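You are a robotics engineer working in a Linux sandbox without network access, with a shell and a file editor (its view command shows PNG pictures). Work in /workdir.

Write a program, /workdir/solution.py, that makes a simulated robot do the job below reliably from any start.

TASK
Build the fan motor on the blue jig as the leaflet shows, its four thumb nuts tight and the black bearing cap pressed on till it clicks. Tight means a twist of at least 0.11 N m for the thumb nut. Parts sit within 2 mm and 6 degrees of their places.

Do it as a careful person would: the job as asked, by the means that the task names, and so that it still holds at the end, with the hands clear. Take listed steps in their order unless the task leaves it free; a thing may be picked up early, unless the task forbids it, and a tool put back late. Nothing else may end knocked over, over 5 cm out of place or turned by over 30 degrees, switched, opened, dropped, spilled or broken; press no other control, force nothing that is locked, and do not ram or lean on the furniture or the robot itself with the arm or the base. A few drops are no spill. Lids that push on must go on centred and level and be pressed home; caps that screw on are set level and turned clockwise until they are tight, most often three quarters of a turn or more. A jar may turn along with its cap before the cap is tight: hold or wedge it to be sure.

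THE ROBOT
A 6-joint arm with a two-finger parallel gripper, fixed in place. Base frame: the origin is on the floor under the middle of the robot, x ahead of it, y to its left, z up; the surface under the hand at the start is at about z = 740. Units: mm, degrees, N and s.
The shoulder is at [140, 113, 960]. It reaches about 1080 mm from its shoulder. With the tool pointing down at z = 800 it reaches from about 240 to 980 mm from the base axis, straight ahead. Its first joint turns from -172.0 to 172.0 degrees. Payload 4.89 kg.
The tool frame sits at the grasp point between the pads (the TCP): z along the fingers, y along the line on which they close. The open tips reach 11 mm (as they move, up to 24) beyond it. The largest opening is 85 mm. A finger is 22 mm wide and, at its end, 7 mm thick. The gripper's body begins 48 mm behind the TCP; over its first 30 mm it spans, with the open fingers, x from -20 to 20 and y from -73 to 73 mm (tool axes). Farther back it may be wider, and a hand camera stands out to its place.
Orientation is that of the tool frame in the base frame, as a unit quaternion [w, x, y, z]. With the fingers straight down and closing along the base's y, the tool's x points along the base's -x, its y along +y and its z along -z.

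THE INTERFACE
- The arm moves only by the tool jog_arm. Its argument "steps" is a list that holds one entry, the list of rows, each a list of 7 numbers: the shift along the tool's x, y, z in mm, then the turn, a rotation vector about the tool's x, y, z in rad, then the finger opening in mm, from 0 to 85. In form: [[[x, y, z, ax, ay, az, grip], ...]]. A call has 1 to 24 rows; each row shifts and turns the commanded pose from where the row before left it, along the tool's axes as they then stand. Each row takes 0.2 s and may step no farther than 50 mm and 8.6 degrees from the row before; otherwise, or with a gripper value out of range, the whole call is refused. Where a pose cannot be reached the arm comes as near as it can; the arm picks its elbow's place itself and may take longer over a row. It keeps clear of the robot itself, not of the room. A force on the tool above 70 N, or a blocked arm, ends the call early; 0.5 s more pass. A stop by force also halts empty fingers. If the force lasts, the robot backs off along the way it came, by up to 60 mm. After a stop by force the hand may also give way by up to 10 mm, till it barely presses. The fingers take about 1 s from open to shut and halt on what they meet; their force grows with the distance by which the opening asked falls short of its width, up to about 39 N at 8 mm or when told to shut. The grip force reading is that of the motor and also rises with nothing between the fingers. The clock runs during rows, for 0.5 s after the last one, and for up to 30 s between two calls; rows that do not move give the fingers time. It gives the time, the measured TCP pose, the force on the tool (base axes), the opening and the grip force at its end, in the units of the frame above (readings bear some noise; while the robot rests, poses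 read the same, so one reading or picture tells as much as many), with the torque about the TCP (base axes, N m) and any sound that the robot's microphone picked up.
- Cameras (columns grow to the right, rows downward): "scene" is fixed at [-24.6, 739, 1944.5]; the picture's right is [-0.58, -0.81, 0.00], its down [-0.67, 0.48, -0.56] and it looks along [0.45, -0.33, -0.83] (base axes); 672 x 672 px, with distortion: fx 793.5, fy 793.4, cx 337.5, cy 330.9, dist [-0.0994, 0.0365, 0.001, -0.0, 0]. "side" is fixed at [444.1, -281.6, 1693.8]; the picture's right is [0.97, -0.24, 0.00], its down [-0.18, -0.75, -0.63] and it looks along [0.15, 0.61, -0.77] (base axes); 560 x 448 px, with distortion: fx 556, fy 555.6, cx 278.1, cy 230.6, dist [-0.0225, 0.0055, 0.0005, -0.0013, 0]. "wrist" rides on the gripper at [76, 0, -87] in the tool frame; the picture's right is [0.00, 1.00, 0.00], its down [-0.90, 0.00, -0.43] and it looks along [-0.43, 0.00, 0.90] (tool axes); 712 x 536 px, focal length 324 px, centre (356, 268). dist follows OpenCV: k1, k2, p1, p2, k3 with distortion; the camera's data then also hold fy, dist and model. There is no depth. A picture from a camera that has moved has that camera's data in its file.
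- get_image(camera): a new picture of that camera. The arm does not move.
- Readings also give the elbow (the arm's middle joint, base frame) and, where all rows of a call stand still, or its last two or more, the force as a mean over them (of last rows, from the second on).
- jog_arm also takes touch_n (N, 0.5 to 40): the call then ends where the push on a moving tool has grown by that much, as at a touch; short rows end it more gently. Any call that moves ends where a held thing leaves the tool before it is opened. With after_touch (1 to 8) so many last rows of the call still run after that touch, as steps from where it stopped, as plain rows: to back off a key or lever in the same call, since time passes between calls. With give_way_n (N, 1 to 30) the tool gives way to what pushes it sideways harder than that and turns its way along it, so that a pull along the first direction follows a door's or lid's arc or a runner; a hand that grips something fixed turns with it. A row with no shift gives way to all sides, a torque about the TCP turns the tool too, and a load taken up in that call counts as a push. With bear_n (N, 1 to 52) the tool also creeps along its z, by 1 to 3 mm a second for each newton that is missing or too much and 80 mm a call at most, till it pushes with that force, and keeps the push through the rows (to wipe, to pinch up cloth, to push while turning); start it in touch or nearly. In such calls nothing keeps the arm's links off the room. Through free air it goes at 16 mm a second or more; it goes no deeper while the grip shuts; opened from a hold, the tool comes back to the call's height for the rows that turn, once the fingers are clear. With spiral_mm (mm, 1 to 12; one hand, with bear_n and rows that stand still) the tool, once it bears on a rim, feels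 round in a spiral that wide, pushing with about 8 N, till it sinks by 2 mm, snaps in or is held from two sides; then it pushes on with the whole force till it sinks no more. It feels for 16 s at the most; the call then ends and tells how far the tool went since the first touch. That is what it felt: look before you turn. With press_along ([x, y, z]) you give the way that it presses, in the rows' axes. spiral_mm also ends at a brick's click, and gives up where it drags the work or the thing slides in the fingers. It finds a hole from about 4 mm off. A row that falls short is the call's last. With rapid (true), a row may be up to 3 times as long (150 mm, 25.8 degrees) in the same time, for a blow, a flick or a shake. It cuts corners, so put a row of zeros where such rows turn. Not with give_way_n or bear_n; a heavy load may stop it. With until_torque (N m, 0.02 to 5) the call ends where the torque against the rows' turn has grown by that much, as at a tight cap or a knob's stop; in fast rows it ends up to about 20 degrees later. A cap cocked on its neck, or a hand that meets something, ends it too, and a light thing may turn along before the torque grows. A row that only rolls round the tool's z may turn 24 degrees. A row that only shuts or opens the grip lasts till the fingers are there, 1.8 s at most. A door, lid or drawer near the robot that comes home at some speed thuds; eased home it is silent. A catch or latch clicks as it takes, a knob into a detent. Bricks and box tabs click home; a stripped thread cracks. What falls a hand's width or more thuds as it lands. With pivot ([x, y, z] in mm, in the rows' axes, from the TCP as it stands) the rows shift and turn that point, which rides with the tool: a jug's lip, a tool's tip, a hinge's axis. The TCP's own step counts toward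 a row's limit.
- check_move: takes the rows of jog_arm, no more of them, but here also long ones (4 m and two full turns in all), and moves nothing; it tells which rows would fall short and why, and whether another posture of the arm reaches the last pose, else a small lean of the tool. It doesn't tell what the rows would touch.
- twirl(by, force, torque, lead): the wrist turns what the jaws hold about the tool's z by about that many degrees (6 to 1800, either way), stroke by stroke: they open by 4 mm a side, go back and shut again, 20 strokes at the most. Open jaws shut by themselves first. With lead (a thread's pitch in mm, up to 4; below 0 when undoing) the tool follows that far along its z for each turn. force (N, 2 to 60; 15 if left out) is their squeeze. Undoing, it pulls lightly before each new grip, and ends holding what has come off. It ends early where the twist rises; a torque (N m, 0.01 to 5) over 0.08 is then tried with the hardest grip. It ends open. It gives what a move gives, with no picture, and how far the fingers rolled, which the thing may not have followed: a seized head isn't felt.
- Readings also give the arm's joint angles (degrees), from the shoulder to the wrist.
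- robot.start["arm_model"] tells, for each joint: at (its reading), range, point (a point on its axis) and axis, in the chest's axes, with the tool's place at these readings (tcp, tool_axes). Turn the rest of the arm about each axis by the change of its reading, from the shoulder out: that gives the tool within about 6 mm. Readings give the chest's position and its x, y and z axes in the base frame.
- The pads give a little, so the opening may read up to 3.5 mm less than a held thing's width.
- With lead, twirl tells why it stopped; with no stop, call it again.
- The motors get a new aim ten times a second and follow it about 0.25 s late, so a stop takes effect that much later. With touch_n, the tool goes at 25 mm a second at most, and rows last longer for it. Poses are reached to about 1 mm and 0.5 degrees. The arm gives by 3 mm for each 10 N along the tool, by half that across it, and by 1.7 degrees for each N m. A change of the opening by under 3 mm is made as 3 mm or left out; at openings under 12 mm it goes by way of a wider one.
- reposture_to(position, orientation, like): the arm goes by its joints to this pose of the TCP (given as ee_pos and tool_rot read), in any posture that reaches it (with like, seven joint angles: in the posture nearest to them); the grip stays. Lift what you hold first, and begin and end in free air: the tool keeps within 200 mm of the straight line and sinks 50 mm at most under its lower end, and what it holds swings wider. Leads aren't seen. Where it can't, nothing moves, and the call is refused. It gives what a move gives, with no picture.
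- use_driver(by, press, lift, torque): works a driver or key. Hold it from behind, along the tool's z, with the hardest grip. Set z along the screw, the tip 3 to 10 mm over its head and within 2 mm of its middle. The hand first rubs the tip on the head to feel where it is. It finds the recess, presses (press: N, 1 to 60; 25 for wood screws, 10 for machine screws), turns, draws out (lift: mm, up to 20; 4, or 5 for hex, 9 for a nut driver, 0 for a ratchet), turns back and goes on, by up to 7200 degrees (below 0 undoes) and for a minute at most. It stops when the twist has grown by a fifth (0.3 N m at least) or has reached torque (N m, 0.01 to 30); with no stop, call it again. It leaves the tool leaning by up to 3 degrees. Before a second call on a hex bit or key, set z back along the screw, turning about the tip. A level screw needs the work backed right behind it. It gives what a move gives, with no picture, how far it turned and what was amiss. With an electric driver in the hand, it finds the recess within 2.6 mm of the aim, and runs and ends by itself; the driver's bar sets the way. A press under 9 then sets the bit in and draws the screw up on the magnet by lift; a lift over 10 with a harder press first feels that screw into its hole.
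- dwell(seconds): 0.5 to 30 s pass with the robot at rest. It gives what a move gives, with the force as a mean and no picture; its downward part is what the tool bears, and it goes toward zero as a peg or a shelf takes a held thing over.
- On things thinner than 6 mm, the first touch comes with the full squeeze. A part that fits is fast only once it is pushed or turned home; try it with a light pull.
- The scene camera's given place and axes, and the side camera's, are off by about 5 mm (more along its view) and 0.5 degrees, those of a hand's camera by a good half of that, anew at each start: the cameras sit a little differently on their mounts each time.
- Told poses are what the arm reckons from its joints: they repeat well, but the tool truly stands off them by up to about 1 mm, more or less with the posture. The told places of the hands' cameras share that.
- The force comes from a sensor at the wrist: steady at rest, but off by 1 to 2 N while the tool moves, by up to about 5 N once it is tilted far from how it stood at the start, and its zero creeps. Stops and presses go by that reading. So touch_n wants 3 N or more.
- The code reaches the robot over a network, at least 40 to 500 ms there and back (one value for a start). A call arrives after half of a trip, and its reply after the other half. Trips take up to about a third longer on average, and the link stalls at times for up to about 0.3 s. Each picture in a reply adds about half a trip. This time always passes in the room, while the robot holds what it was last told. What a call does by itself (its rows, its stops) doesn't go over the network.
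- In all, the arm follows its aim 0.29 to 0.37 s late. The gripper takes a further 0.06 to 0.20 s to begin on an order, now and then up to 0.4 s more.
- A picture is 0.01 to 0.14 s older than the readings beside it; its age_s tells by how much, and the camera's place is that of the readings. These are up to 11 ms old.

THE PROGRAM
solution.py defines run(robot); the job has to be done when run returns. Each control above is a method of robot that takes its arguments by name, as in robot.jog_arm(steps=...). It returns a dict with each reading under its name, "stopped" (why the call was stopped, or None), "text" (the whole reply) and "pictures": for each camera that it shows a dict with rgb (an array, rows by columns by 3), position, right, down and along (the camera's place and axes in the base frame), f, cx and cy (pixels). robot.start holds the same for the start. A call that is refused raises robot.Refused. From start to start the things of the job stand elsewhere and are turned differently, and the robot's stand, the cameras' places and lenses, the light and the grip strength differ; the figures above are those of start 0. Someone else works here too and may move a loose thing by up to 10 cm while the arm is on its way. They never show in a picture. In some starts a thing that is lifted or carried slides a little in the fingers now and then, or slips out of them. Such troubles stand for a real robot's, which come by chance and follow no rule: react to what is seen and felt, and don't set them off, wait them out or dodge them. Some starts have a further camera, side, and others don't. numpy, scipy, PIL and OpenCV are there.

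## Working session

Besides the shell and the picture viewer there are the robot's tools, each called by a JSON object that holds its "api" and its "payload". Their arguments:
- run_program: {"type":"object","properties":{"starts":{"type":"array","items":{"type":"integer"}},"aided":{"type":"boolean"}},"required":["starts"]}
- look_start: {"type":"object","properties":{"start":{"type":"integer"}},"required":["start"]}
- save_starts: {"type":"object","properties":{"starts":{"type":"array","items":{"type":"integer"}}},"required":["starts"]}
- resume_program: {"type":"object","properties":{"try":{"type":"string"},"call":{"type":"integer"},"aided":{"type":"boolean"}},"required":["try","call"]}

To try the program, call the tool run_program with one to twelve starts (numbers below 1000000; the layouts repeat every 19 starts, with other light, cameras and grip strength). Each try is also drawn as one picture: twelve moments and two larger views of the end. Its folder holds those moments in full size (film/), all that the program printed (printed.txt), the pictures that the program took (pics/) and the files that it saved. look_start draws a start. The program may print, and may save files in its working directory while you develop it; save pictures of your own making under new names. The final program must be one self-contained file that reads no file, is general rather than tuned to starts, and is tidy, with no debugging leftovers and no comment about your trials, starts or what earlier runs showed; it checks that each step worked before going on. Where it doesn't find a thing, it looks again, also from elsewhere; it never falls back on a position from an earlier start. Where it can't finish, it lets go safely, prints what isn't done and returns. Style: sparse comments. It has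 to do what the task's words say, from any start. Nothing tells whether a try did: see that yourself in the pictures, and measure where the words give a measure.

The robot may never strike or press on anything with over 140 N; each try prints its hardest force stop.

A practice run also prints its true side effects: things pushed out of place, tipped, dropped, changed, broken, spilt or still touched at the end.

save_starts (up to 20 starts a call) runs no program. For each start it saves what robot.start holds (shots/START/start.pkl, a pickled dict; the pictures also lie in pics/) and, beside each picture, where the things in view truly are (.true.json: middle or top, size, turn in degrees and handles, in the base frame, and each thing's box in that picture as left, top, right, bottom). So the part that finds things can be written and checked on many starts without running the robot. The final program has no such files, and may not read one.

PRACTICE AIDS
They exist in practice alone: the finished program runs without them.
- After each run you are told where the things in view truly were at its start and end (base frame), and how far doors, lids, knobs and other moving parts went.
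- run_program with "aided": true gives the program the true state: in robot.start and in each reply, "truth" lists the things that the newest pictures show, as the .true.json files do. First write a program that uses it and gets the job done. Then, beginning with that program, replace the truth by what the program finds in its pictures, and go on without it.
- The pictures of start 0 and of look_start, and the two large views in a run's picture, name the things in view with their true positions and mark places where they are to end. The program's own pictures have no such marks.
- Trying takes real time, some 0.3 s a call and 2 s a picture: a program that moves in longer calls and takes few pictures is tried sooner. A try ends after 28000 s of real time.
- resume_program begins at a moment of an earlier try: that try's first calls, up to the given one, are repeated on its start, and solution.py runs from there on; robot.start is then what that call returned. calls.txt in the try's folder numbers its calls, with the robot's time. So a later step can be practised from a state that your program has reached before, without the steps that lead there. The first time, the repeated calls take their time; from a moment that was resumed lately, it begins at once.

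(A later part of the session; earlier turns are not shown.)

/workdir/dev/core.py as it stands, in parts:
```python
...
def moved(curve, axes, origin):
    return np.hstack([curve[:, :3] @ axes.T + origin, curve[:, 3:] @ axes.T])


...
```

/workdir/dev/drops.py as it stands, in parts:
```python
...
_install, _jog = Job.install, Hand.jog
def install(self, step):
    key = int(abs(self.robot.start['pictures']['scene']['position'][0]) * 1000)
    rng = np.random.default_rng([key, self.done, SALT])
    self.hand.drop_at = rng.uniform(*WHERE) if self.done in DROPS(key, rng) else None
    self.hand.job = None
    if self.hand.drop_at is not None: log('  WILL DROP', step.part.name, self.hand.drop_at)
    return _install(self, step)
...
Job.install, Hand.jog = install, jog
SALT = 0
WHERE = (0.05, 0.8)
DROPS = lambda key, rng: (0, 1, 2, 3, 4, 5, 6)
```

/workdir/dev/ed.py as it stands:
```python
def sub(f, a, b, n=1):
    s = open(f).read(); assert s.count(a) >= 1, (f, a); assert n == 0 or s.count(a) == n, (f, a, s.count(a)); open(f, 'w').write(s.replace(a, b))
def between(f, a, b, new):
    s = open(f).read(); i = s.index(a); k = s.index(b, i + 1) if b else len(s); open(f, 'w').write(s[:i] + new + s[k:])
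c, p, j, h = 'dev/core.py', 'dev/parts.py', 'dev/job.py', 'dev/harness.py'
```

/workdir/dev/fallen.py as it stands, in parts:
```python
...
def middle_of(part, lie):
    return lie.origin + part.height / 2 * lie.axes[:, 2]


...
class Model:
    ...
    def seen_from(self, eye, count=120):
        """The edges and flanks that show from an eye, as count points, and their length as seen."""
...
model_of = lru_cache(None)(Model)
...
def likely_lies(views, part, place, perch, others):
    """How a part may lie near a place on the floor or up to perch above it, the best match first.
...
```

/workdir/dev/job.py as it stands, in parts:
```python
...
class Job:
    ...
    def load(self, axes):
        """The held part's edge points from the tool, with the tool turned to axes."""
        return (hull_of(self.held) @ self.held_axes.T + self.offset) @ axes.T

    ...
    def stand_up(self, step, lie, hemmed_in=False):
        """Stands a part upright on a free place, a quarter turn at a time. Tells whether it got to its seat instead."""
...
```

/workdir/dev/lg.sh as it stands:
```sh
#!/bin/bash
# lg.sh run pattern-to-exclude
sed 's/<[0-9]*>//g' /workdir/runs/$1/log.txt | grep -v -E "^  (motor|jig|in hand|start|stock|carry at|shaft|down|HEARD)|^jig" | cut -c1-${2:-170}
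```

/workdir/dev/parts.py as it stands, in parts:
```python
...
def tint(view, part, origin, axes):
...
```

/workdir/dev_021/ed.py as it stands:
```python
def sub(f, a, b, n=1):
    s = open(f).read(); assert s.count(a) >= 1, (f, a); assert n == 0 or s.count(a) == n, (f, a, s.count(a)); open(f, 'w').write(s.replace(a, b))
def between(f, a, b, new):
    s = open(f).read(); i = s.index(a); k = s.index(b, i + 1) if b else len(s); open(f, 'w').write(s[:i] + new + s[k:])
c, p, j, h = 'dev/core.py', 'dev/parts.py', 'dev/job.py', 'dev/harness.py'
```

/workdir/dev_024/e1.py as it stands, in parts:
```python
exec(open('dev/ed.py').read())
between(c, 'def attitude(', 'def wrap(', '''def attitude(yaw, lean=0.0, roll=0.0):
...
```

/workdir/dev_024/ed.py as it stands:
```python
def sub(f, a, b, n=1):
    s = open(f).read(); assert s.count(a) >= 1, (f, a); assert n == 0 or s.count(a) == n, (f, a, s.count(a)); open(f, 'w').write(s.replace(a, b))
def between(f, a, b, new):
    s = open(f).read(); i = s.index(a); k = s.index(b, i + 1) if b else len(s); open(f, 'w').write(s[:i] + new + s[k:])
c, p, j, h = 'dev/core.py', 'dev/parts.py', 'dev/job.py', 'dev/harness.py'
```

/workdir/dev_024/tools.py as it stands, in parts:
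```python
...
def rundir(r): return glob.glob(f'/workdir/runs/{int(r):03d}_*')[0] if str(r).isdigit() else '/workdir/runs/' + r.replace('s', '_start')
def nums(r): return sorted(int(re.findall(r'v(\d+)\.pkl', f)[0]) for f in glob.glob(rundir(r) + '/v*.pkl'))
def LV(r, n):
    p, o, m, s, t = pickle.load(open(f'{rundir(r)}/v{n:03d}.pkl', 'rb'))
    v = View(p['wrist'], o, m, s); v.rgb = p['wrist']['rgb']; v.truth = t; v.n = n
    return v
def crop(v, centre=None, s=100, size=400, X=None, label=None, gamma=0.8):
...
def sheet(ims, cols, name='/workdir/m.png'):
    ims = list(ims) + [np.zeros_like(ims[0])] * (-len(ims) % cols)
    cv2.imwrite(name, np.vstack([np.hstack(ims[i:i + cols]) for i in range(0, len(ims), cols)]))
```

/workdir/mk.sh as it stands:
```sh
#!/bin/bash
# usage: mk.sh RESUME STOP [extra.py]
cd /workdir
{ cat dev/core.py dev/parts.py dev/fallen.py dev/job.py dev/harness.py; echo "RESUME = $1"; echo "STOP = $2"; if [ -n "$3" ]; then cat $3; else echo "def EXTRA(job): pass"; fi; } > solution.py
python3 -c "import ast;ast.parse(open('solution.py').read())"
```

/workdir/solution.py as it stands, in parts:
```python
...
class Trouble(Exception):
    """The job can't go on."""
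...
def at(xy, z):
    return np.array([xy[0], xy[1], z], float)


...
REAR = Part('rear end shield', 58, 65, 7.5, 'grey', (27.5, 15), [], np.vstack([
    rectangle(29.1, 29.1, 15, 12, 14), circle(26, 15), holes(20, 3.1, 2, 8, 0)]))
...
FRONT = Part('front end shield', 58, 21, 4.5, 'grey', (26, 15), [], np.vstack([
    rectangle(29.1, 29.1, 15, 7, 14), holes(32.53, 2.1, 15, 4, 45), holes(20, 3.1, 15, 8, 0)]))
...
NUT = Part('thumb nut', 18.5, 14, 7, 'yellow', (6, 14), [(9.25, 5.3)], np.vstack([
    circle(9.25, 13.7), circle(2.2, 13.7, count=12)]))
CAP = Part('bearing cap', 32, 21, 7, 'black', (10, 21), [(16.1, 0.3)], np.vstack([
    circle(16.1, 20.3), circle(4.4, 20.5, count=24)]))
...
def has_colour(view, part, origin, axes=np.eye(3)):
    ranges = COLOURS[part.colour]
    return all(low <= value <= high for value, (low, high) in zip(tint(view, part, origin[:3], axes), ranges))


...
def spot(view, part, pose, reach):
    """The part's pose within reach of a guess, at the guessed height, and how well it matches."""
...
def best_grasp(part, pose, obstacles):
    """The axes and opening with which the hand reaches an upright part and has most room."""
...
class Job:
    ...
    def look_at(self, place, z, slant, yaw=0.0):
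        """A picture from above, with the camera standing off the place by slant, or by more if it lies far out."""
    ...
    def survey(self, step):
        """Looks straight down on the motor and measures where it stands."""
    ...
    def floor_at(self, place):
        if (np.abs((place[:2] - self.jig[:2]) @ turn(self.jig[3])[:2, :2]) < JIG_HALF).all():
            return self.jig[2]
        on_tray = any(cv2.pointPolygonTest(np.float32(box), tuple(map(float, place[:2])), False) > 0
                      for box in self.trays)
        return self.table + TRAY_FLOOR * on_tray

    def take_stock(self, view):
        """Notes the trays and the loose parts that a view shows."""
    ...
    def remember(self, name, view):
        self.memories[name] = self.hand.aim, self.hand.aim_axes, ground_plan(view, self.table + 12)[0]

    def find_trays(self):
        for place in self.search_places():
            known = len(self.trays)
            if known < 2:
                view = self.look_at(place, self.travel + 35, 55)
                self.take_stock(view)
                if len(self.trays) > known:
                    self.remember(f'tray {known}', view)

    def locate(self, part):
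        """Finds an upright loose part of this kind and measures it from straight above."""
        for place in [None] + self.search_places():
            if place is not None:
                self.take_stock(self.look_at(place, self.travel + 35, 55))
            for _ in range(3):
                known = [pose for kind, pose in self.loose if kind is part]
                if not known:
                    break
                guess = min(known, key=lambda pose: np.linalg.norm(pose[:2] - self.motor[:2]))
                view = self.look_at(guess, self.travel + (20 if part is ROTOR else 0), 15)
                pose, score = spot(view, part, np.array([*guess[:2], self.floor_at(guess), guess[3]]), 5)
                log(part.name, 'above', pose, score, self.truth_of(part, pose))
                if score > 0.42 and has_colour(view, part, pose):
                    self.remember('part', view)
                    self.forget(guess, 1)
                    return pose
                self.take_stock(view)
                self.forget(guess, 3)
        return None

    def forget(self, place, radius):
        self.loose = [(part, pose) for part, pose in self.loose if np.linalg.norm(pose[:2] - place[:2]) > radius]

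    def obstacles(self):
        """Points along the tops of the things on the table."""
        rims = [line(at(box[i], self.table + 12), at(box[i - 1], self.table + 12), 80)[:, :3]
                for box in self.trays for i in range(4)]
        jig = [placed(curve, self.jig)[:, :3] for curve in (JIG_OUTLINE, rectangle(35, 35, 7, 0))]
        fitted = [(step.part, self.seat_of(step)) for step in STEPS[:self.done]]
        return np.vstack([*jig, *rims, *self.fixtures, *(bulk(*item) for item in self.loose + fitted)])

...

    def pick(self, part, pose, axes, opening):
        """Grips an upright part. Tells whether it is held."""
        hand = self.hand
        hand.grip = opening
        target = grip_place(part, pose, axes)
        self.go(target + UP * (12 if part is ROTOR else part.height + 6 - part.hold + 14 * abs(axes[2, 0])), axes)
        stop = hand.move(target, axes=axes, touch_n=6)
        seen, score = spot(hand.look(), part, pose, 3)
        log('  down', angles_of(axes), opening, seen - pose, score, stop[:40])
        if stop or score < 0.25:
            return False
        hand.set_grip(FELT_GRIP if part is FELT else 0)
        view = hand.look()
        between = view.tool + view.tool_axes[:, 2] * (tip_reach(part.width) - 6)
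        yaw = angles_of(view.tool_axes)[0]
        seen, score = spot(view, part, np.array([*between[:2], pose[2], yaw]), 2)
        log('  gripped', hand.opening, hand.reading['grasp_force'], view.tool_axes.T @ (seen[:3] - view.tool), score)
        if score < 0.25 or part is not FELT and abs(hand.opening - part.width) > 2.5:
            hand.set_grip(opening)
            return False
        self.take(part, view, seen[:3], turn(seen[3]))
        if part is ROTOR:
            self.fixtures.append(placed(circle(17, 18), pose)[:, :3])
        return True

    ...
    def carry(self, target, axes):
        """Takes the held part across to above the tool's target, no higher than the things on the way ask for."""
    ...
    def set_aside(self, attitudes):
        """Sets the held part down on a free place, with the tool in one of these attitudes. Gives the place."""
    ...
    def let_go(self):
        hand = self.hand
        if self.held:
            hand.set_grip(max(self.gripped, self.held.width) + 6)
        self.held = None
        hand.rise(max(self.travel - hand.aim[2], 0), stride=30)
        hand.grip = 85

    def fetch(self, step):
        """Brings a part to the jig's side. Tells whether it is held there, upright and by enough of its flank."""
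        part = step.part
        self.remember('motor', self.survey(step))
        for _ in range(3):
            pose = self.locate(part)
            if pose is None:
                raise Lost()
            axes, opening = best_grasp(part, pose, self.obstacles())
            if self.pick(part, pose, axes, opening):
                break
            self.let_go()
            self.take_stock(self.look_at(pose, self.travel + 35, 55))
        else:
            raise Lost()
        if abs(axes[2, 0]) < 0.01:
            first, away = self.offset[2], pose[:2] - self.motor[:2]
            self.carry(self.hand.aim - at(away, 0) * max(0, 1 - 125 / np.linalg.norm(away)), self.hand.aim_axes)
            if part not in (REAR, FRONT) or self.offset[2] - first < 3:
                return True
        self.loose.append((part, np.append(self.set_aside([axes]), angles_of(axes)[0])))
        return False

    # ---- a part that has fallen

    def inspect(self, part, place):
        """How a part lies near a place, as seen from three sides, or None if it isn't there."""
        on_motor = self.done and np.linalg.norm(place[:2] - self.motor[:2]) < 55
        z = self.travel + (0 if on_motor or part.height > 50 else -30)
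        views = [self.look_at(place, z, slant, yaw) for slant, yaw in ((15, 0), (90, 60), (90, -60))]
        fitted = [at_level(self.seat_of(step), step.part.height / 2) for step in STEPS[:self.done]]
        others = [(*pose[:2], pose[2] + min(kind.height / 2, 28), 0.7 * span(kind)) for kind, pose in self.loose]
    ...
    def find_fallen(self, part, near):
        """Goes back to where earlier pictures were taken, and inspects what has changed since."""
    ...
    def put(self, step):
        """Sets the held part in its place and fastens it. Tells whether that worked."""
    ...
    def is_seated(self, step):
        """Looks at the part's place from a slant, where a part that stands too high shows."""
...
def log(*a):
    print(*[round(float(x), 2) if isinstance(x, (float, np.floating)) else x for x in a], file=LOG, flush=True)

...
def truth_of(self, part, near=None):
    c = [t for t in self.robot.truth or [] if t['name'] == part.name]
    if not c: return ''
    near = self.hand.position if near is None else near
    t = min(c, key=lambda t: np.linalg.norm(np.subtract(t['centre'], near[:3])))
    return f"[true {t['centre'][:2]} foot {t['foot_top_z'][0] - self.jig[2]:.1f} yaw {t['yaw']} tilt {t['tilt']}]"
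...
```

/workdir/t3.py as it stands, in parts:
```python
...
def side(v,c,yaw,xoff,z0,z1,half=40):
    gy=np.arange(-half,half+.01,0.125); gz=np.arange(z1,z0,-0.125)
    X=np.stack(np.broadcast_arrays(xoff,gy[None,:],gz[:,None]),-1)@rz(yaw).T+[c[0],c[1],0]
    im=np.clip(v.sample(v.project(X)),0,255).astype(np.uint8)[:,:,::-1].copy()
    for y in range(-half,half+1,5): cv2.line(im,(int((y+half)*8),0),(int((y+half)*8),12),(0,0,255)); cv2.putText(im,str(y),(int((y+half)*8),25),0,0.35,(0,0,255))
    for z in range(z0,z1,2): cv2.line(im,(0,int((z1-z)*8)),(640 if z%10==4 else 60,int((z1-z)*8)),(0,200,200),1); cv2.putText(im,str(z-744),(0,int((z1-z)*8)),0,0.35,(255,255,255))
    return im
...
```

```bash
cd /workdir; python3 - <<'E'
exec(open('dev/ed.py').read())
between(j,"                pose, score = spot(view, part, np.array([*guess[:2]","        return None\n\n    def forget",'''                self.take_stock(view)
                self.forget(guess, 8)
                pose, score = spot(view, part, np.array([*guess[:2], self.floor_at(guess), guess[3]]), 5)
                log(part.name, 'above', pose, score, self.truth_of(part, pose))
                if score > 0.42 and has_colour(view, part, pose):
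                    self.remember('part', view)
                    self.forget(pose, 10)
                    return pose
''')
sub(j,'''    def pick(self, part, pose, axes, opening):
        """Grips an upright part. Tells whether it is held."""
        hand = self.hand
''','''    def pick(self, part, pose):
        """Grips an upright part. Tells whether it is held."""
        hand = self.hand
        axes, opening = best_grasp(part, pose, self.obstacles())
''')
between(j,"    def fetch(","    # ---- a part that has fallen",'''    def bring(self):
        """Brings the part to the jig's side. Tells whether it is held there, upright and by enough of its flank."""
        hand, part = self.hand, self.held
        if abs(hand.aim_axes[2, 0]) < 0.03:
            first, away = self.offset[2], at(hand.aim - self.motor[:3], 0)
            self.carry(hand.aim - away * max(0, 1 - 125 / np.linalg.norm(away)), hand.aim_axes)
            if part not in (REAR, FRONT) or self.offset[2] - first < 3:
                return True
        self.loose.append((part, np.append(self.set_aside([hand.aim_axes]), hand.yaw)))
        return False

''')
between(j,"    def install(",None,'''    def deliver(self, step):
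        """Takes the held part to its seat, and goes after it if it falls. Tells whether it is fitted."""
        try:
            if not self.bring():
                return False
            fastened = self.put(step)
        except Lost:
            log('  LOST', self.hand.position, self.hand.heard, self.truth_of(step.part))
            fastened = step.part not in (NUT, CAP)
        place = self.hand.position
        self.let_go()
        if fastened and np.linalg.norm(place[:2] - self.motor[:2]) < 45 and self.is_seated(step):
            return True
        return self.stand_up(step, self.find_fallen(step.part, place))

    def install(self, step):
        part = step.part
        for _ in range(10):
            self.remember('motor', self.survey(step))
            pose = self.locate(part)
            if pose is None:
                lie = self.find_fallen(part, self.motor)
                if lie is None:
                    raise Trouble(f'no {part.name} was found')
                fitted = self.stand_up(step, lie)
            elif self.pick(part, pose):
                fitted = self.deliver(step)
            else:
                self.let_go()
                fitted = self.stand_up(step, self.inspect(part, pose), hemmed_in=True)
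                self.take_stock(self.look_at(pose, self.travel + 35, 55))
            if fitted:
                return
        raise Trouble(f'the {part.name} could not be fitted')
''')
s=open('dev/drops.py').read()
s=s.replace("SALT = 0","SALT = 1").replace("(0, 1, 2, 3, 4, 5, 6)","(5, 6, 7, 9, 11, 12, 13) if key % 2 else (0, 4, 7, 8, 11, 12, 13)")
open('dev/drops.py','w').write(s)
E
./mk.sh None 99 dev/drops.py; python3 -m pyflakes solution.py 2>/dev/null | head
```

```text
(no output)
```

{"api": "run_program", "payload": {"starts": [14,2,9,5], "aided": true}}

```text
start 14: the program ran to its end; ended at 655 s after 405 calls; force stops 0; side effects: mo nut1 is still touched; picture: runs/026_start14/film.png
truly, at the start (base frame, mm): motor jig middle [820.0, 315.0, 752.0], turned -90.0 degrees; rear end shield middle [709.0, 516.0, 776.0], turned -94.0 degrees; wound stator middle [817.0, 508.0, 762.0], turned -94.0 degrees; rotor middle [856.0, 70.0, 798.0], turned -90.0 degrees; spacer sleeve middle [856.0, 132.0, 749.0], turned -90.0 degrees; front end shield middle [824.0, 604.0, 754.0], turned -94.0 degrees; felt oil ring middle [696.0, 637.0, 750.0], turned -94.0 degrees; bronze bush middle [790.0, 132.0, 753.0], turned -90.0 degrees; felt oil ring middle [736.0, 586.0, 750.0], turned -94.0 degrees; bronze bush middle [790.0, 70.0, 753.0], turned -90.0 degrees; bearing cap middle [856.0, 8.0, 754.0], turned -90.0 degrees; thumb nut middle [724.0, 132.0, 751.0], turned -90.0 degrees; thumb nut middle [724.0, 70.0, 751.0], turned -90.0 degrees; thumb nut middle [724.0, 8.0, 751.0], turned -90.0 degrees; thumb nut middle [790.0, 8.0, 751.0], turned -90.0 degrees
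truly, at the end (base frame, mm): motor jig middle [820.0, 315.0, 752.0], turned -90.0 degrees; rear end shield middle [820.0, 315.0, 790.0], turned -90.0 degrees; wound stator middle [820.0, 315.0, 790.0], turned -90.0 degrees; rotor middle [820.0, 315.0, 815.0], turned -80.0 degrees; front end shield middle [820.0, 315.0, 810.0], turned -90.0 degrees; felt oil ring middle [696.0, 637.0, 750.0], turned -94.0 degrees; bronze bush middle [789.0, 117.0, 753.0], turned -81.0 degrees; bearing cap middle [864.0, 64.0, 754.0], turned -81.0 degrees; thumb nut middle [755.0, 238.0, 747.0], turned -58.0 degrees; thumb nut middle [843.0, 292.0, 826.0], turned -2.0 degrees; thumb nut middle [731.0, 32.0, 753.0], turned -10.0 degrees; thumb nut middle [803.0, 43.0, 753.0], turned -171.0 degrees; rotor tray middle [789.0, 116.0, 751.0], turned -81.0 degrees; motor leaflet middle [1085.0, 301.0, 873.0], turned -87.0 degrees; motor casting tray middle [766.0, 560.0, 746.0], turned -94.0 degrees
FAIL 8 Trouble('the thumb nut is stuck without being fast')

start 2: the program ran to its end; ended at 1022 s after 594 calls; force stops 0; side effects: none; picture: runs/026_start2/film.png
truly, at the start (base frame, mm): motor jig middle [670.0, 265.0, 752.0], turned -90.0 degrees; rear end shield middle [585.0, 451.0, 776.0], turned -84.0 degrees; wound stator middle [693.0, 462.0, 762.0], turned -84.0 degrees; rotor middle [706.0, 20.0, 798.0], turned -90.0 degrees; spacer sleeve middle [706.0, 82.0, 749.0], turned -90.0 degrees; front end shield middle [683.0, 558.0, 754.0], turned -84.0 degrees; felt oil ring middle [551.0, 568.0, 750.0], turned -84.0 degrees; bronze bush middle [640.0, 82.0, 753.0], turned -90.0 degrees; felt oil ring middle [600.0, 525.0, 750.0], turned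 -84.0 degrees; bronze bush middle [640.0, 20.0, 753.0], turned -90.0 degrees; bearing cap middle [706.0, -42.0, 754.0], turned -90.0 degrees; thumb nut middle [574.0, 82.0, 751.0], turned -90.0 degrees; thumb nut middle [574.0, 20.0, 751.0], turned -90.0 degrees; thumb nut middle [574.0, -42.0, 751.0], turned -90.0 degrees; thumb nut middle [640.0, -42.0, 751.0], turned -90.0 degrees; rotor tray middle [640.0, 20.0, 751.0], turned -90.0 degrees
truly, at the end (base frame, mm): motor jig middle [670.0, 265.0, 752.0], turned -90.0 degrees; rear end shield middle [670.0, 265.0, 790.0], turned 180.0 degrees; wound stator middle [670.0, 266.0, 790.0], turned -90.0 degrees; rotor middle [671.0, 266.0, 815.0], turned -72.0 degrees; spacer sleeve middle [670.0, 267.0, 806.0], turned -90.0 degrees; front end shield middle [670.0, 266.0, 810.0], turned -90.0 degrees; felt oil ring middle [647.0, 322.0, 764.0], turned -90.0 degrees; bronze bush middle [671.0, 266.0, 770.0], turned -90.0 degrees; felt oil ring middle [671.0, 266.0, 767.0], turned -82.0 degrees; bronze bush middle [670.0, 266.0, 824.0], turned -46.0 degrees; bearing cap middle [670.0, 266.0, 826.0], turned 32.0 degrees; thumb nut middle [693.0, 242.0, 826.0], turned -38.0 degrees; thumb nut middle [647.0, 288.0, 826.0], turned 104.0 degrees; thumb nut middle [647.0, 242.0, 826.0], turned -93.0 degrees; thumb nut middle [693.0, 288.0, 826.0], turned -93.0 degrees; motor casting tray middle [634.0, 505.0, 746.0], turned -84.0 degrees
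OK 14

start 9: the program ran to its end; ended at 1040 s after 617 calls; force stops 0; side effects: none; picture: runs/026_start9/film.png
truly, at the start (base frame, mm): motor jig middle [770.0, 165.0, 752.0], turned -90.0 degrees; rear end shield middle [688.0, 348.0, 776.0], turned -88.0 degrees; wound stator middle [796.0, 352.0, 762.0], turned -88.0 degrees; rotor middle [806.0, -80.0, 798.0], turned -90.0 degrees; spacer sleeve middle [806.0, -18.0, 749.0], turned -90.0 degrees; front end shield middle [793.0, 448.0, 754.0], turned -88.0 degrees; felt oil ring middle [662.0, 467.0, 750.0], turned -88.0 degrees; bronze bush middle [740.0, -18.0, 753.0], turned -90.0 degrees; felt oil ring middle [708.0, 421.0, 750.0], turned -88.0 degrees; bronze bush middle [740.0, -80.0, 753.0], turned -90.0 degrees; bearing cap middle [806.0, -142.0, 754.0], turned -90.0 degrees; thumb nut middle [674.0, -18.0, 751.0], turned -90.0 degrees; thumb nut middle [674.0, -80.0, 751.0], turned -90.0 degrees; thumb nut middle [674.0, -142.0, 751.0], turned -90.0 degrees; thumb nut middle [740.0, -142.0, 751.0], turned -90.0 degrees
truly, at the end (base frame, mm): motor jig middle [770.0, 157.0, 752.0], turned -87.0 degrees; rear end shield middle [770.0, 157.0, 790.0], turned -87.0 degrees; wound stator middle [770.0, 158.0, 790.0], turned -87.0 degrees; rotor middle [770.0, 157.0, 815.0], turned 59.0 degrees; spacer sleeve middle [770.0, 157.0, 806.0], turned -85.0 degrees; front end shield middle [771.0, 158.0, 810.0], turned -87.0 degrees; felt oil ring middle [771.0, 157.0, 821.0], turned -86.0 degrees; bronze bush middle [770.0, 157.0, 770.0], turned -90.0 degrees; felt oil ring middle [770.0, 157.0, 767.0], turned -91.0 degrees; bronze bush middle [770.0, 157.0, 824.0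], turned 89.0 degrees; bearing cap middle [771.0, 158.0, 826.0], turned -44.0 degrees; thumb nut middle [794.0, 135.0, 826.0], turned -100.0 degrees; thumb nut middle [746.0, 179.0, 826.0], turned -28.0 degrees; thumb nut middle [748.0, 133.0, 826.0], turned -90.0 degrees; thumb nut middle [792.0, 181.0, 826.0], turned -89.0 degrees; rotor tray middle [740.0, -80.0, 751.0], turned -90.0 degrees
OK 14

start 5: the program ran to its end; ended at 1080 s after 617 calls; force stops 0; side effects: none; picture: runs/026_start5/film.png
truly, at the start (base frame, mm): motor jig middle [820.0, 315.0, 752.0], turned -90.0 degrees; rear end shield middle [730.0, 513.0, 776.0], turned -86.0 degrees; wound stator middle [837.0, 519.0, 762.0], turned -86.0 degrees; rotor middle [856.0, 70.0, 798.0], turned -90.0 degrees; spacer sleeve middle [856.0, 132.0, 749.0], turned -90.0 degrees; front end shield middle [831.0, 615.0, 754.0], turned -86.0 degrees; felt oil ring middle [700.0, 631.0, 750.0], turned -86.0 degrees; bronze bush middle [790.0, 132.0, 753.0], turned -90.0 degrees; felt oil ring middle [747.0, 586.0, 750.0], turned -86.0 degrees; bronze bush middle [790.0, 70.0, 753.0], turned -90.0 degrees; bearing cap middle [856.0, 8.0, 754.0], turned -90.0 degrees; thumb nut middle [724.0, 132.0, 751.0], turned -90.0 degrees; thumb nut middle [724.0, 70.0, 751.0], turned -90.0 degrees; thumb nut middle [724.0, 8.0, 751.0], turned -90.0 degrees; thumb nut middle [790.0, 8.0, 751.0], turned -90.0 degrees
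truly, at the end (base frame, mm): motor jig middle [820.0, 315.0, 752.0], turned -90.0 degrees; rear end shield middle [820.0, 315.0, 790.0], turned 180.0 degrees; wound stator middle [820.0, 314.0, 790.0], turned -90.0 degrees; rotor middle [820.0, 314.0, 815.0], turned -43.0 degrees; spacer sleeve middle [820.0, 314.0, 806.0], turned -90.0 degrees; front end shield middle [819.0, 314.0, 810.0], turned -90.0 degrees; felt oil ring middle [819.0, 314.0, 821.0], turned -110.0 degrees; bronze bush middle [820.0, 314.0, 770.0], turned -90.0 degrees; felt oil ring middle [820.0, 314.0, 767.0], turned -90.0 degrees; bronze bush middle [819.0, 314.0, 824.0], turned -89.0 degrees; bearing cap middle [819.0, 315.0, 826.0], turned 135.0 degrees; thumb nut middle [843.0, 292.0, 826.0], turned -146.0 degrees; thumb nut middle [797.0, 338.0, 826.0], turned 87.0 degrees; thumb nut middle [797.0, 292.0, 826.0], turned -92.0 degrees; thumb nut middle [843.0, 338.0, 826.0], turned -92.0 degrees; rotor tray middle [790.0, 70.0, 751.0], turned -90.0 degrees
OK 14
```

```bash
cd /workdir; dev/lg.sh 026_start2 190 | sed -n '/step 11/,/step 12/p'; dev/lg.sh 026_start14 190 | sed -n '/step 7/,$p' | head -48
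```

```text
--- step 11 call 401 t 666.8
  WILL DROP felt oil ring 0.12
felt oil ring above [551.29 567.73 743.52   0.  ] 0.97 [true [551.0, 568.0] foot -13.2 yaw -84.0 tilt 0]
  gripped 19.6 1.7 [ 0.86  0.69 29.27] 0.67
  DROPPED [670.7 266.1 909.7]
  go stop left the tool [-0.46  0.67  0.21]
  LOST [670.7 266.1 909.7] thud [true [670.0, 266.0] foot 3.8 yaw -82.0 tilt 0]
  seated [-0.18 -0.33  0.    0.  ] 0.22 [true [670.0, 266.0] foot 3.8 yaw -82.0 tilt 0]
  seated [ 0.03 -0.71  0.    0.  ] 0.35 [true [670.0, 266.0] foot 3.8 yaw -82.0 tilt 0]
--- step 12 call 421 t 696.0
--- step 7 call 271 t 426.8
  WILL DROP thumb nut 0.46
thumb nut above [724.48 107.1  743.64   0.  ] 0.97 [true [724.0, 106.0] foot -13.3 yaw -81.0 tilt 0]
  gripped 18.7 42.0 [-0.15  0.09 31.01] 0.7
  DROPPED [767.6 202.6 806.2]
  go stop left the tool [-0.25  0.85  0.54]
  LOST [767.6 202.6 806.2]  [true [763.0, 191.0] foot -13.3 yaw -65.0 tilt 0]
  changes part
  lies 1 0.89 [765.22 194.97 749.12] [-0.25 -0.3   0.92] [true [763.0, 191.0] foot -13.3 yaw -65.0 tilt 0]
  lies 3 0.88 [763.48 191.6  751.15] [-0.06  0.08  0.99] [true [763.0, 191.0] foot -13.3 yaw -65.0 tilt 0]
  grasp 10.0 [763.28 191.49 769.75] [-60.    -0.     0.69] 40.5 -6.01 0.0
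  gripped 0.69  18.0
  free place (np.float64(16.801201702962), array([771.92, 184.31, 743.64]))
  set down [771.92 184.31 743.64] [90.   -6.01  0.  ] [ 0.26 -0.31  0.46] stopped in row 1: the force on the tool  [true [772.0, 183.0] foot -13.3 yaw 89.0 tilt 6]
  lies 3 0.87 [772.94 182.73 751.29] [-0.14  0.02  0.99] [true [772.0, 182.0] foot -13.3 yaw 89.0 tilt 0]
  grasp 10.21 [772.94 183.17 770.04] [-0.   -0.   -1.34] 40.5 -8.22 0.0
  gripped 0.28  18.7
  free place (np.float64(16.96469645202505), array([771.92, 184.31, 743.64]))
  set down [771.92 184.31 743.64] [-90.    -8.22   0.  ] [ 0.37 -0.05  0.71] stopped in row 1: the force on the tool  [true [772.0, 184.0] foot -14.3 yaw -1.0 tilt 8]
  lies 3 0.87 [772.62 185.42 751.22] [-0.11  0.01  0.99] [true [772.0, 185.0] foot -13.3 yaw -1.0 tilt 0]
  grasp 10.29 [772.62 185.58 769.72] [-0.  -0.  -0.5] 40.5 -6.22 0.0
  gripped 0.48  18.0
  free place (np.float64(16.97968108309098), array([771.92, 184.31, 743.64]))
  set down [771.92 184.31 743.64] [90.   -6.22  0.  ] [-0.07 -0.04  0.91] stopped in row 1: the force on the tool  [true [771.0, 183.0] foot -14.3 yaw 89.0 tilt 6]
  lies 3 0.87 [772.33 182.34 751.06] [-0.08  0.04  1.  ] [true [772.0, 182.0] foot -13.3 yaw 90.0 tilt 0]
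thumb nut above [771.96 182.92 743.64 126.13] 0.98 [true [772.0, 182.0] foot -13.3 yaw 90.0 tilt 0]
  gripped 18.7 41.5 [ 0.4   0.1  31.02] 0.68
  lowered [0.17 0.69 0.33] [-0.2  0.3  1. ]
  seated [3.9  0.56 0.   0.  ] 0.54 [true [843.0, 292.0] foot 61.7 yaw -2.0 tilt 0]
--- step 8 call 366 t 592.0
  WILL DROP thumb nut 0.44
thumb nut above [804.09  42.97 743.64   0.  ] 0.38 [true [803.0, 43.0] foot -16.3 yaw -171.0 tilt 90]
thumb nut above [714.97 167.99 743.64   0.  ] 0.98 [true [714.0, 167.0] foot -13.3 yaw -81.0 tilt 0]
  gripped 18.7 41.4 [ 0.21  0.04 31.32] 0.69
  DROPPED [776.9 288.5 911.3]
  go stop left the tool [-20.19 -49.72  -0.36]
  LOST [776.9 288.5 911.3] thud [true [843.0, 292.0] foot 61.7 yaw -2.0 tilt 0]
  changes motor
  not at [765.23 238.43] 0.53
  lies 1 0.58 [846.57 289.24 810.6 ] [ 0.16 -0.25 -0.95] [true [843.0, 292.0] foot 61.7 yaw -2.0 tilt 0]
  lies 3 0.75 [843.17 293.   825.6 ] [0.   0.01 1.  ] [true [843.0, 292.0] foot 61.7 yaw -2.0 tilt 0]
  grasp -23.2 [843.18 293.   844.34] [90.   -0.    0.03] 23.5 0.44 0.0
  gripped 0.33  18.7
Traceback (most recent call last):
  File "solution.py", line 1545, in run
    job.install(STEPS[job.done]); job.done += 1
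    ~~~~~~~~~~~^^^^^^^^^^^^^^^^^
  File "solution.py", line 1566, in install
```

```bash
cd /workdir; grep -n -B1 -A3 "changes motor" runs/026_start14/log.txt | tail -6 | cut -c1-120; cat > dev/s4.py <<'E'
exec(open('/workdir/dev/tools.py').read())
n=int(re.findall(r'<(\d+)>  changes motor', open(rundir('026s14')+'/log.txt').read())[-1])
v=LV('026s14',n)
print([ (t['centre'],t['tilt']) for t in v.truth if 'nut' in t['name']])
L=likely_lies([v],NUT,np.array([765.2,238.4,739.6]),26,np.zeros((0,4)))
for s,l in L[:30:6]: print(s, middle_of(NUT,l), l.axes[:,2], tint(v,NUT,l.origin-2*l.axes[:,2],l.axes))
l=L[0][1]
sheet([crop(v,[765,238,750],200,600), crop(v,[765,238,750],50,600,moved(model_of(NUT).seen_from((v.eye-l.origin)@l.axes)[0],l.axes,l.origin))],2)
E
python3 dev/s4.py
```

```text
--
255-<386>  LOST [776.9 288.5 911.3] thud [true [843.0, 292.0] foot 61.7 yaw -2.0 tilt 0]
256:<390>  changes motor
257-  not at [765.23 238.43] 0.53
258-  lies 1 0.58 [846.57 289.24 810.6 ] [ 0.16 -0.25 -0.95] [true [843.0, 292.0] foot 61.7 yaw -2.0 tilt 0]
259-<392><394><396>  lies 3 0.75 [843.17 293.   825.6 ] [0.   0.01 1.  ] [true [843.0, 292.0] foot 61.7 yaw -2.0 tilt 0]
[([755.0, 238.0, 747.0], 0), ([843.0, 292.0, 826.0], 0), ([731.0, 32.0, 753.0], 90), ([803.0, 43.0, 753.0], 90)]
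0.552505717345509 [773.03 232.49 749.86] [-0.01  0.95 -0.31] (np.float32(25.951096), np.float32(0.2749836), np.float32(64.16496))
0.5461531919797239 [773.93 233.84 753.85] [-0.02  0.95 -0.31] (np.float32(24.955643), np.float32(0.25365168), np.float32(63.714516))
0.5387091570382498 [773.89 233.76 753.73] [-0.01  0.95 -0.31] (np.float32(26.536758), np.float32(0.27183422), np.float32(63.98878))
0.53581033711703 [778.83 239.98 774.66] [-0.04  0.96 -0.28] (np.float32(28.614471), np.float32(0.34419298), np.float32(66.395905))
0.5336692885911047 [782.37 233.19 753.92] [-0.05  0.96 -0.27] (np.float32(28.148666), np.float32(0.3615574), np.float32(69.0404))
```

View /workdir/m.png

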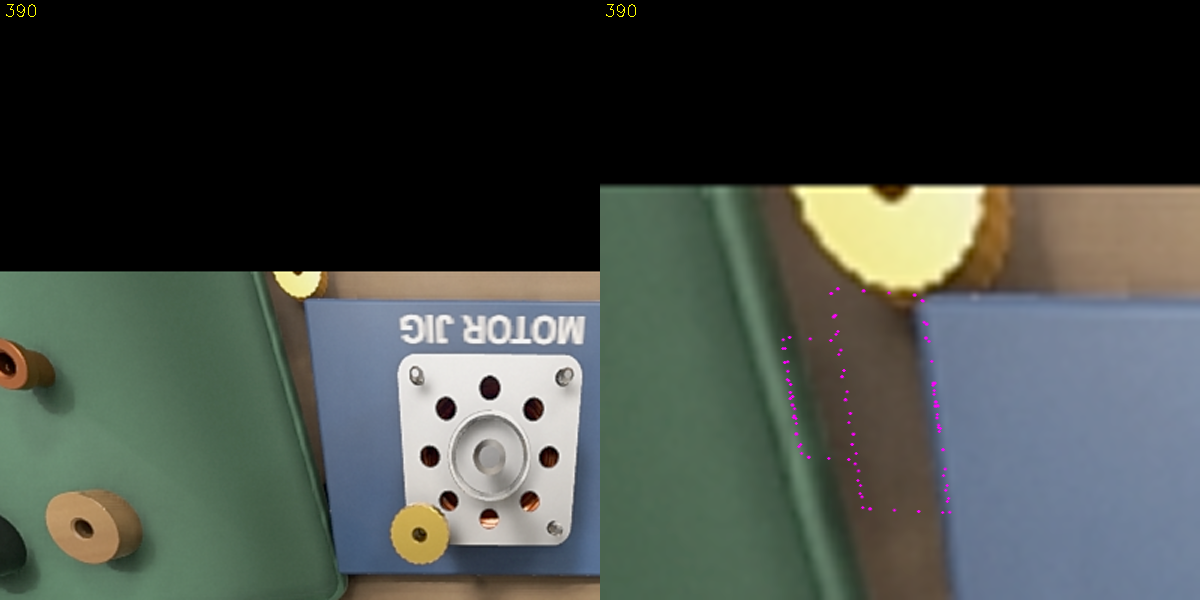

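```bash
cd /workdir; cat > dev/s6.py <<'E'
exec(open('/workdir/dev/tools.py').read())
for r in sys.argv[1:]:
    last={}
    for n in nums(r):
        t=pickle.load(open(f'{rundir(r)}/v{n:03d}.pkl','rb'))[4] or []
        for x in t:
            if x['name'] in ('rotor tray','motor casting tray','motor jig','bearing cap'):
                c=np.array(x['centre'][:2])
                if x['name'] in last and np.linalg.norm(c-last[x['name']][0])>4 and x['name']!='bearing cap': print(r,last[x['name']][1],n,x['name'],last[x['name']][0],'->',c,x['yaw'], [(q['centre'],q['tilt']) for q in t if q['tilt']>20])
                last[x['name']]=c,n
E
python3 dev/s6.py 026s14 025s17 026s9 025s9 022s14 021s14| cut -c1-250; grep -n "step" runs/026_start14/log.txt | cut -c1-60 | tr '\n' ' '
```

```text
026s14 145 148 rotor tray [790.  70.] -> [791. 106.] -82.0 []
026s14 148 150 rotor tray [791. 106.] -> [789. 115.] -81.0 [([731.0, 32.0, 753.0], 88), ([801.0, 40.0, 755.0], 102)]
025s17 265 268 rotor tray [590. -30.] -> [568.  38.] -88.0 [([634.0, 65.0, 834.0], 30)]
025s17 268 274 rotor tray [568.  38.] -> [568.  29.] -88.0 [([572.0, 132.0, 762.0], 89), ([620.0, 100.0, 752.0], 90), ([571.0, 18.0, 752.0], 80), ([505.0, -1.0, 751.0], 180), ([568.0, -39.0, 753.0], 90)]
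026s9 27 30 motor jig [770. 165.] -> [770. 157.] -87.0 []
025s9 27 30 motor jig [770. 165.] -> [771. 152.] -88.0 []
4:--- step 0 call 16 t 30.6 42:--- step 1 call 74 t 131.0 57:--- step 2 call 94 t 155.6 73:--- step 3 call 115 t 180.3 89:--- step 4 call 136 t 206.9 121:--- step 5 call 179 t 270.0 155:--- step 6 call 234 t 370.3 184:--- step 7 call 271 t 426.8 238:--- step 8 call 366 t 592.0 268:    return _install(self, step) 270:    fitted = self.deliver(step) 272:    return self.stand_up(step, self.find_fallen(step.par 
```

```bash
cd /workdir; sed -n '89,121p' runs/026_start14/log.txt | cut -c1-170; grep -A1 -E "^#(14[4-9]) " runs/026_start14/calls.log | cut -c1-420; grep -A1 -E "^#(26[6-8]) " runs/025_start17/calls.log | cut -c1-420
```

```text
--- step 4 call 136 t 206.9
  WILL DROP rotor 0.77
<138>  jig [-0.06 -0.12  0.   -0.02] 0.88 [np.float64(0.88), np.float64(0.88)]
  motor [ 0.75 -0.69 14.   -0.08] 0.75
<140>  stock [('roto', 856, 71), ('slee', 856, 133), ('bush', 790, 71), ('nut', 790, 9), ('cap', 856, 9)]
rotor above [856.34  71.45 743.64   0.  ] 0.97 [true [856.0, 70.0] foot -13.3 yaw -90.0 tilt 0]
<143>  down [-0. -0.  0.] 21.5 [ 0.82 -0.56  0.    0.  ] 0.74 
<145>  gripped 7.6 42.0 [ 0.07 -0.02 80.11] 0.83
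  carry at 53.0
  DROPPED [845.8 143.  874.1]
  go stop left the tool [  7.09 -48.46   1.34]
<148>  in hand -20.25 0.21 8.8 [true [853.0, 128.0] foot -8.3 yaw -82.0 tilt 16]
  go stop  [ 1.09 -2.66  8.24]
<150>  LOST [839.8 188.8 881. ]  [true [853.0, 128.0] foot -15.3 yaw -81.0 tilt 4]
<154>  changes motor
  lies 1 0.64 [853.06 127.82 794.69] [-0.06  0.13  0.99] [true [853.0, 128.0] foot -15.3 yaw -81.0 tilt 4]
<156><158><160>  lies 3 0.71 [853.29 128.99 796.72] [-0.05  0.06  1.  ] [true [853.0, 128.0] foot -15.3 yaw -81.0 tilt 4]
  stock [('slee', 846, 188), ('bush', 789, 117), ('roto', 854, 129), ('cap', 864, 64)]
<162>  jig [-0.35  0.46  0.    0.34] 0.91 [np.float64(0.91), np.float64(0.91)]
  motor [ 0.8  -0.96 14.   -0.06] 0.84
<164>  stock [('slee', 846, 188), ('bush', 789, 117), ('roto', 854, 129), ('cap', 864, 64), ('ring', 1014, 272)]
rotor above [853.85 128.73 743.64 -65.63] 0.91 [true [853.0, 128.0] foot -15.3 yaw -81.0 tilt 4]
<167>  down [-0. -0.  0.] 21.5 [ 0.16 -0.57  0.    0.  ] 0.76 
<169>  gripped 7.6 41.5 [-0.21  0.06 79.71] 0.83
  carry at 53.0
<171>  in hand -0.75 0.83 7.6 [true [841.0, 191.0] foot 35.7 yaw -80.0 tilt 2]
<173>  in hand 0.25 0.83 7.6 [true [819.0, 315.0] foot 93.7 yaw -80.0 tilt 2]
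  jig stands [ 0.41  0.02  0.   -0.23] 0.67
  start [-0.12 -0.04  0.54]
  lowered [0.18 0.26 0.04] [-0.1  0.  -1.6]
<179>  shaft [0. 0. 0.] 0.61
  seated [1.11 0.28 0.   0.  ] 0.48 [true [821.0, 315.0] foot 3.7 yaw -80.0 tilt 1]
--- step 5 call 179 t 270.0
#144 jog_arm {'steps': [[[0.0, 0.0, 0.0, 0.0, 0.0, 0.0, 0.0]]]}
   t: 217.4 | ee_pos: [856.7, 71.4, 823.7] | tool_rot: [0.001, 0.001, 1.0, 0.0] | force: [-0.2, -0.4, 1.8] | mean force: [0.16, -0.12, 0.35] | wrist_torque: [-0.06, 0.03, 0.01] | gripper_width: 7.6 | grasp_force: 42.0 | joint angles: [-4.5, 51.1, 0.0, 63.1, 114.3, 90.0, -4.4] | elbow: [391.2, -19.1, 1227.1] | joints allow a turn about the tool's z of: [180.0, -170.0] | chest position: [-0.2, 0.1, 959.9] | chest axes:
#145 get_image {'camera': 'wrist'}
   taken
#146 jog_arm {'steps': [[[0.0, 0.0, -24.96, 0.0, 0.0, -0.0, 0.0], [0.0, 0.0, -24.96, 0.0, 0.0, -0.0, 0.0], [3.53, 24.0, -0.0, 0.0, 0.0, -0.0, 21.6], [3.53, 24.0, -0.0, 0.0, 0.0, -0.0, 21.6], [3.53, 24.0, -0.0, 0.0, 0.0, -0.0, 21.6], [0.0, 0.0, 0.0, 0.0, 0.0, 0.0, 21.6], [0.0, 0.0, 0.0, 0.0, 0.0, 0.0, 21.6]]]}
   t: 219.8 | ee_pos: [845.6, 142.9, 873.8] | tool_rot: [0.0, 0.001, 1.0, -0.002] | force: [0.9, -3.2, 2.2] | mean force: [0.85, -2.9, 1.92] | wrist_torque: [-0.03, 0.01, 0.01] | gripper_width: 22.3 | grasp_force: 1.2 | joint angles: [0.7, 48.2, 0.0, 60.7, 108.9, 90.2, 0.8] | elbow: [376.9, 10.9, 1243.0] | joints allow a turn about the tool's z of: [170.0, -170.0] | chest position: [-0.1, -0.0, 959.9] | chest axes: [
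#147 jog_arm {'steps': [[[0.0, 0.0, 0.0, 0.0, 0.0, 0.0, 0.0]]]}
   t: 221.4 | ee_pos: [845.8, 143.0, 874.1] | tool_rot: [0.001, 0.002, 1.0, -0.006] | force: [0.7, -4.7, 2.7] | mean force: [0.83, -4.42, 2.2] | wrist_torque: [-0.08, 0.02, -0.01] | gripper_width: 8.8 | grasp_force: 41.4 | joint angles: [0.9, 48.2, 0.0, 60.7, 109.0, 90.7, 1.1] | elbow: [376.9, 12.0, 1242.9] | joints allow a turn about the tool's z of: [170.0, -170.0] | chest position: [-0.2, -0.0, 959.9] | chest axes
#148 get_image {'camera': 'wrist'}
   taken
#149 jog_arm {'steps': [[[3.53, 24.0, -0.0, 0.0, 0.0, -0.0, 0.0], [3.53, 24.0, -0.0, 0.0, 0.0, -0.0, 0.0]]]}
   t: 222.8 | ee_pos: [839.8, 188.8, 881.0] | tool_rot: [0.005, 0.003, 1.0, -0.007] | force: [0.3, -0.4, 3.2] | wrist_torque: [0.11, 0.05, 0.0] | gripper_width: 0.0 | grasp_force: 30.6 | joint angles: [4.3, 48.3, 0.0, 59.7, 108.4, 90.9, 4.6] | elbow: [376.1, 31.1, 1243.1] | joints allow a turn about the tool's z of: [170.0, -180.0] | chest position: [-0.5, -0.2, 959.9] | chest axes: [[1.0, 0.0001, 0.0004], [-0.0001, 
#266 jog_arm {'steps': [[[0.0, 0.0, -24.75, -0.0, 0.0, 0.0, 0.0], [0.0, 0.0, -24.75, 0.0, 0.0, 0.0, 0.0], [3.52, 24.24, -0.0, 0.0, 0.0, 0.0, 0.0], [3.52, 24.24, -0.0, 0.0, 0.0, 0.0, 0.0], [3.52, 24.24, -0.0, 0.0, 0.0, 0.0, 0.0], [3.52, 24.24, -0.0, 0.0, 0.0, 0.0, 0.0], [3.52, 24.24, -0.0, 0.0, 0.0, 0.0, 21.6], [0.0, 0.0, 0.0, 0.0, 0.0, 0.0, 21.6], [0.0, 0.0, 0.0, 0.0, 0.0, 0.0, 21.6]]]}
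   t: 448.6 | ee_pos: [640.0, 87.0, 879.7] | tool_rot: [0.0, 0.0, 1.0, -0.011] | force: [-1.0, -14.6, 14.3] | mean force: [-1.46, -14.52, 14.31] | wrist_torque: [-0.41, 0.08, 0.08] | gripper_width: 23.9 | grasp_force: 8.3 | joint angles: [-4.1, 21.7, 0.0, 104.8, 126.7, 91.4, -4.0] | elbow: [217.0, -3.9, 1354.9] | joints allow a turn about the tool's z of: [180.0, -170.0] | chest position: [-0.2, -0.2, 960.0] | chest 
#267 jog_arm {'steps': [[[0.0, 0.0, 0.0, 0.0, 0.0, 0.0, 0.0]]]}
   t: 450.0 | ee_pos: [639.7, 85.6, 880.4] | tool_rot: [0.002, -0.001, 1.0, -0.021] | force: [-1.0, -18.7, 15.2] | mean force: [-0.76, -17.16, 15.31] | wrist_torque: [-1.2, 0.02, 0.15] | gripper_width: 18.8 | grasp_force: 42.7 | joint angles: [-3.7, 21.7, 0.0, 104.9, 127.0, 92.5, -3.8] | elbow: [217.0, -3.1, 1355.0] | joints allow a turn about the tool's z of: [180.0, -170.0] | chest position: [-0.2, -0.3, 960.0] | c
#268 get_image {'camera': 'wrist'}
   taken
```

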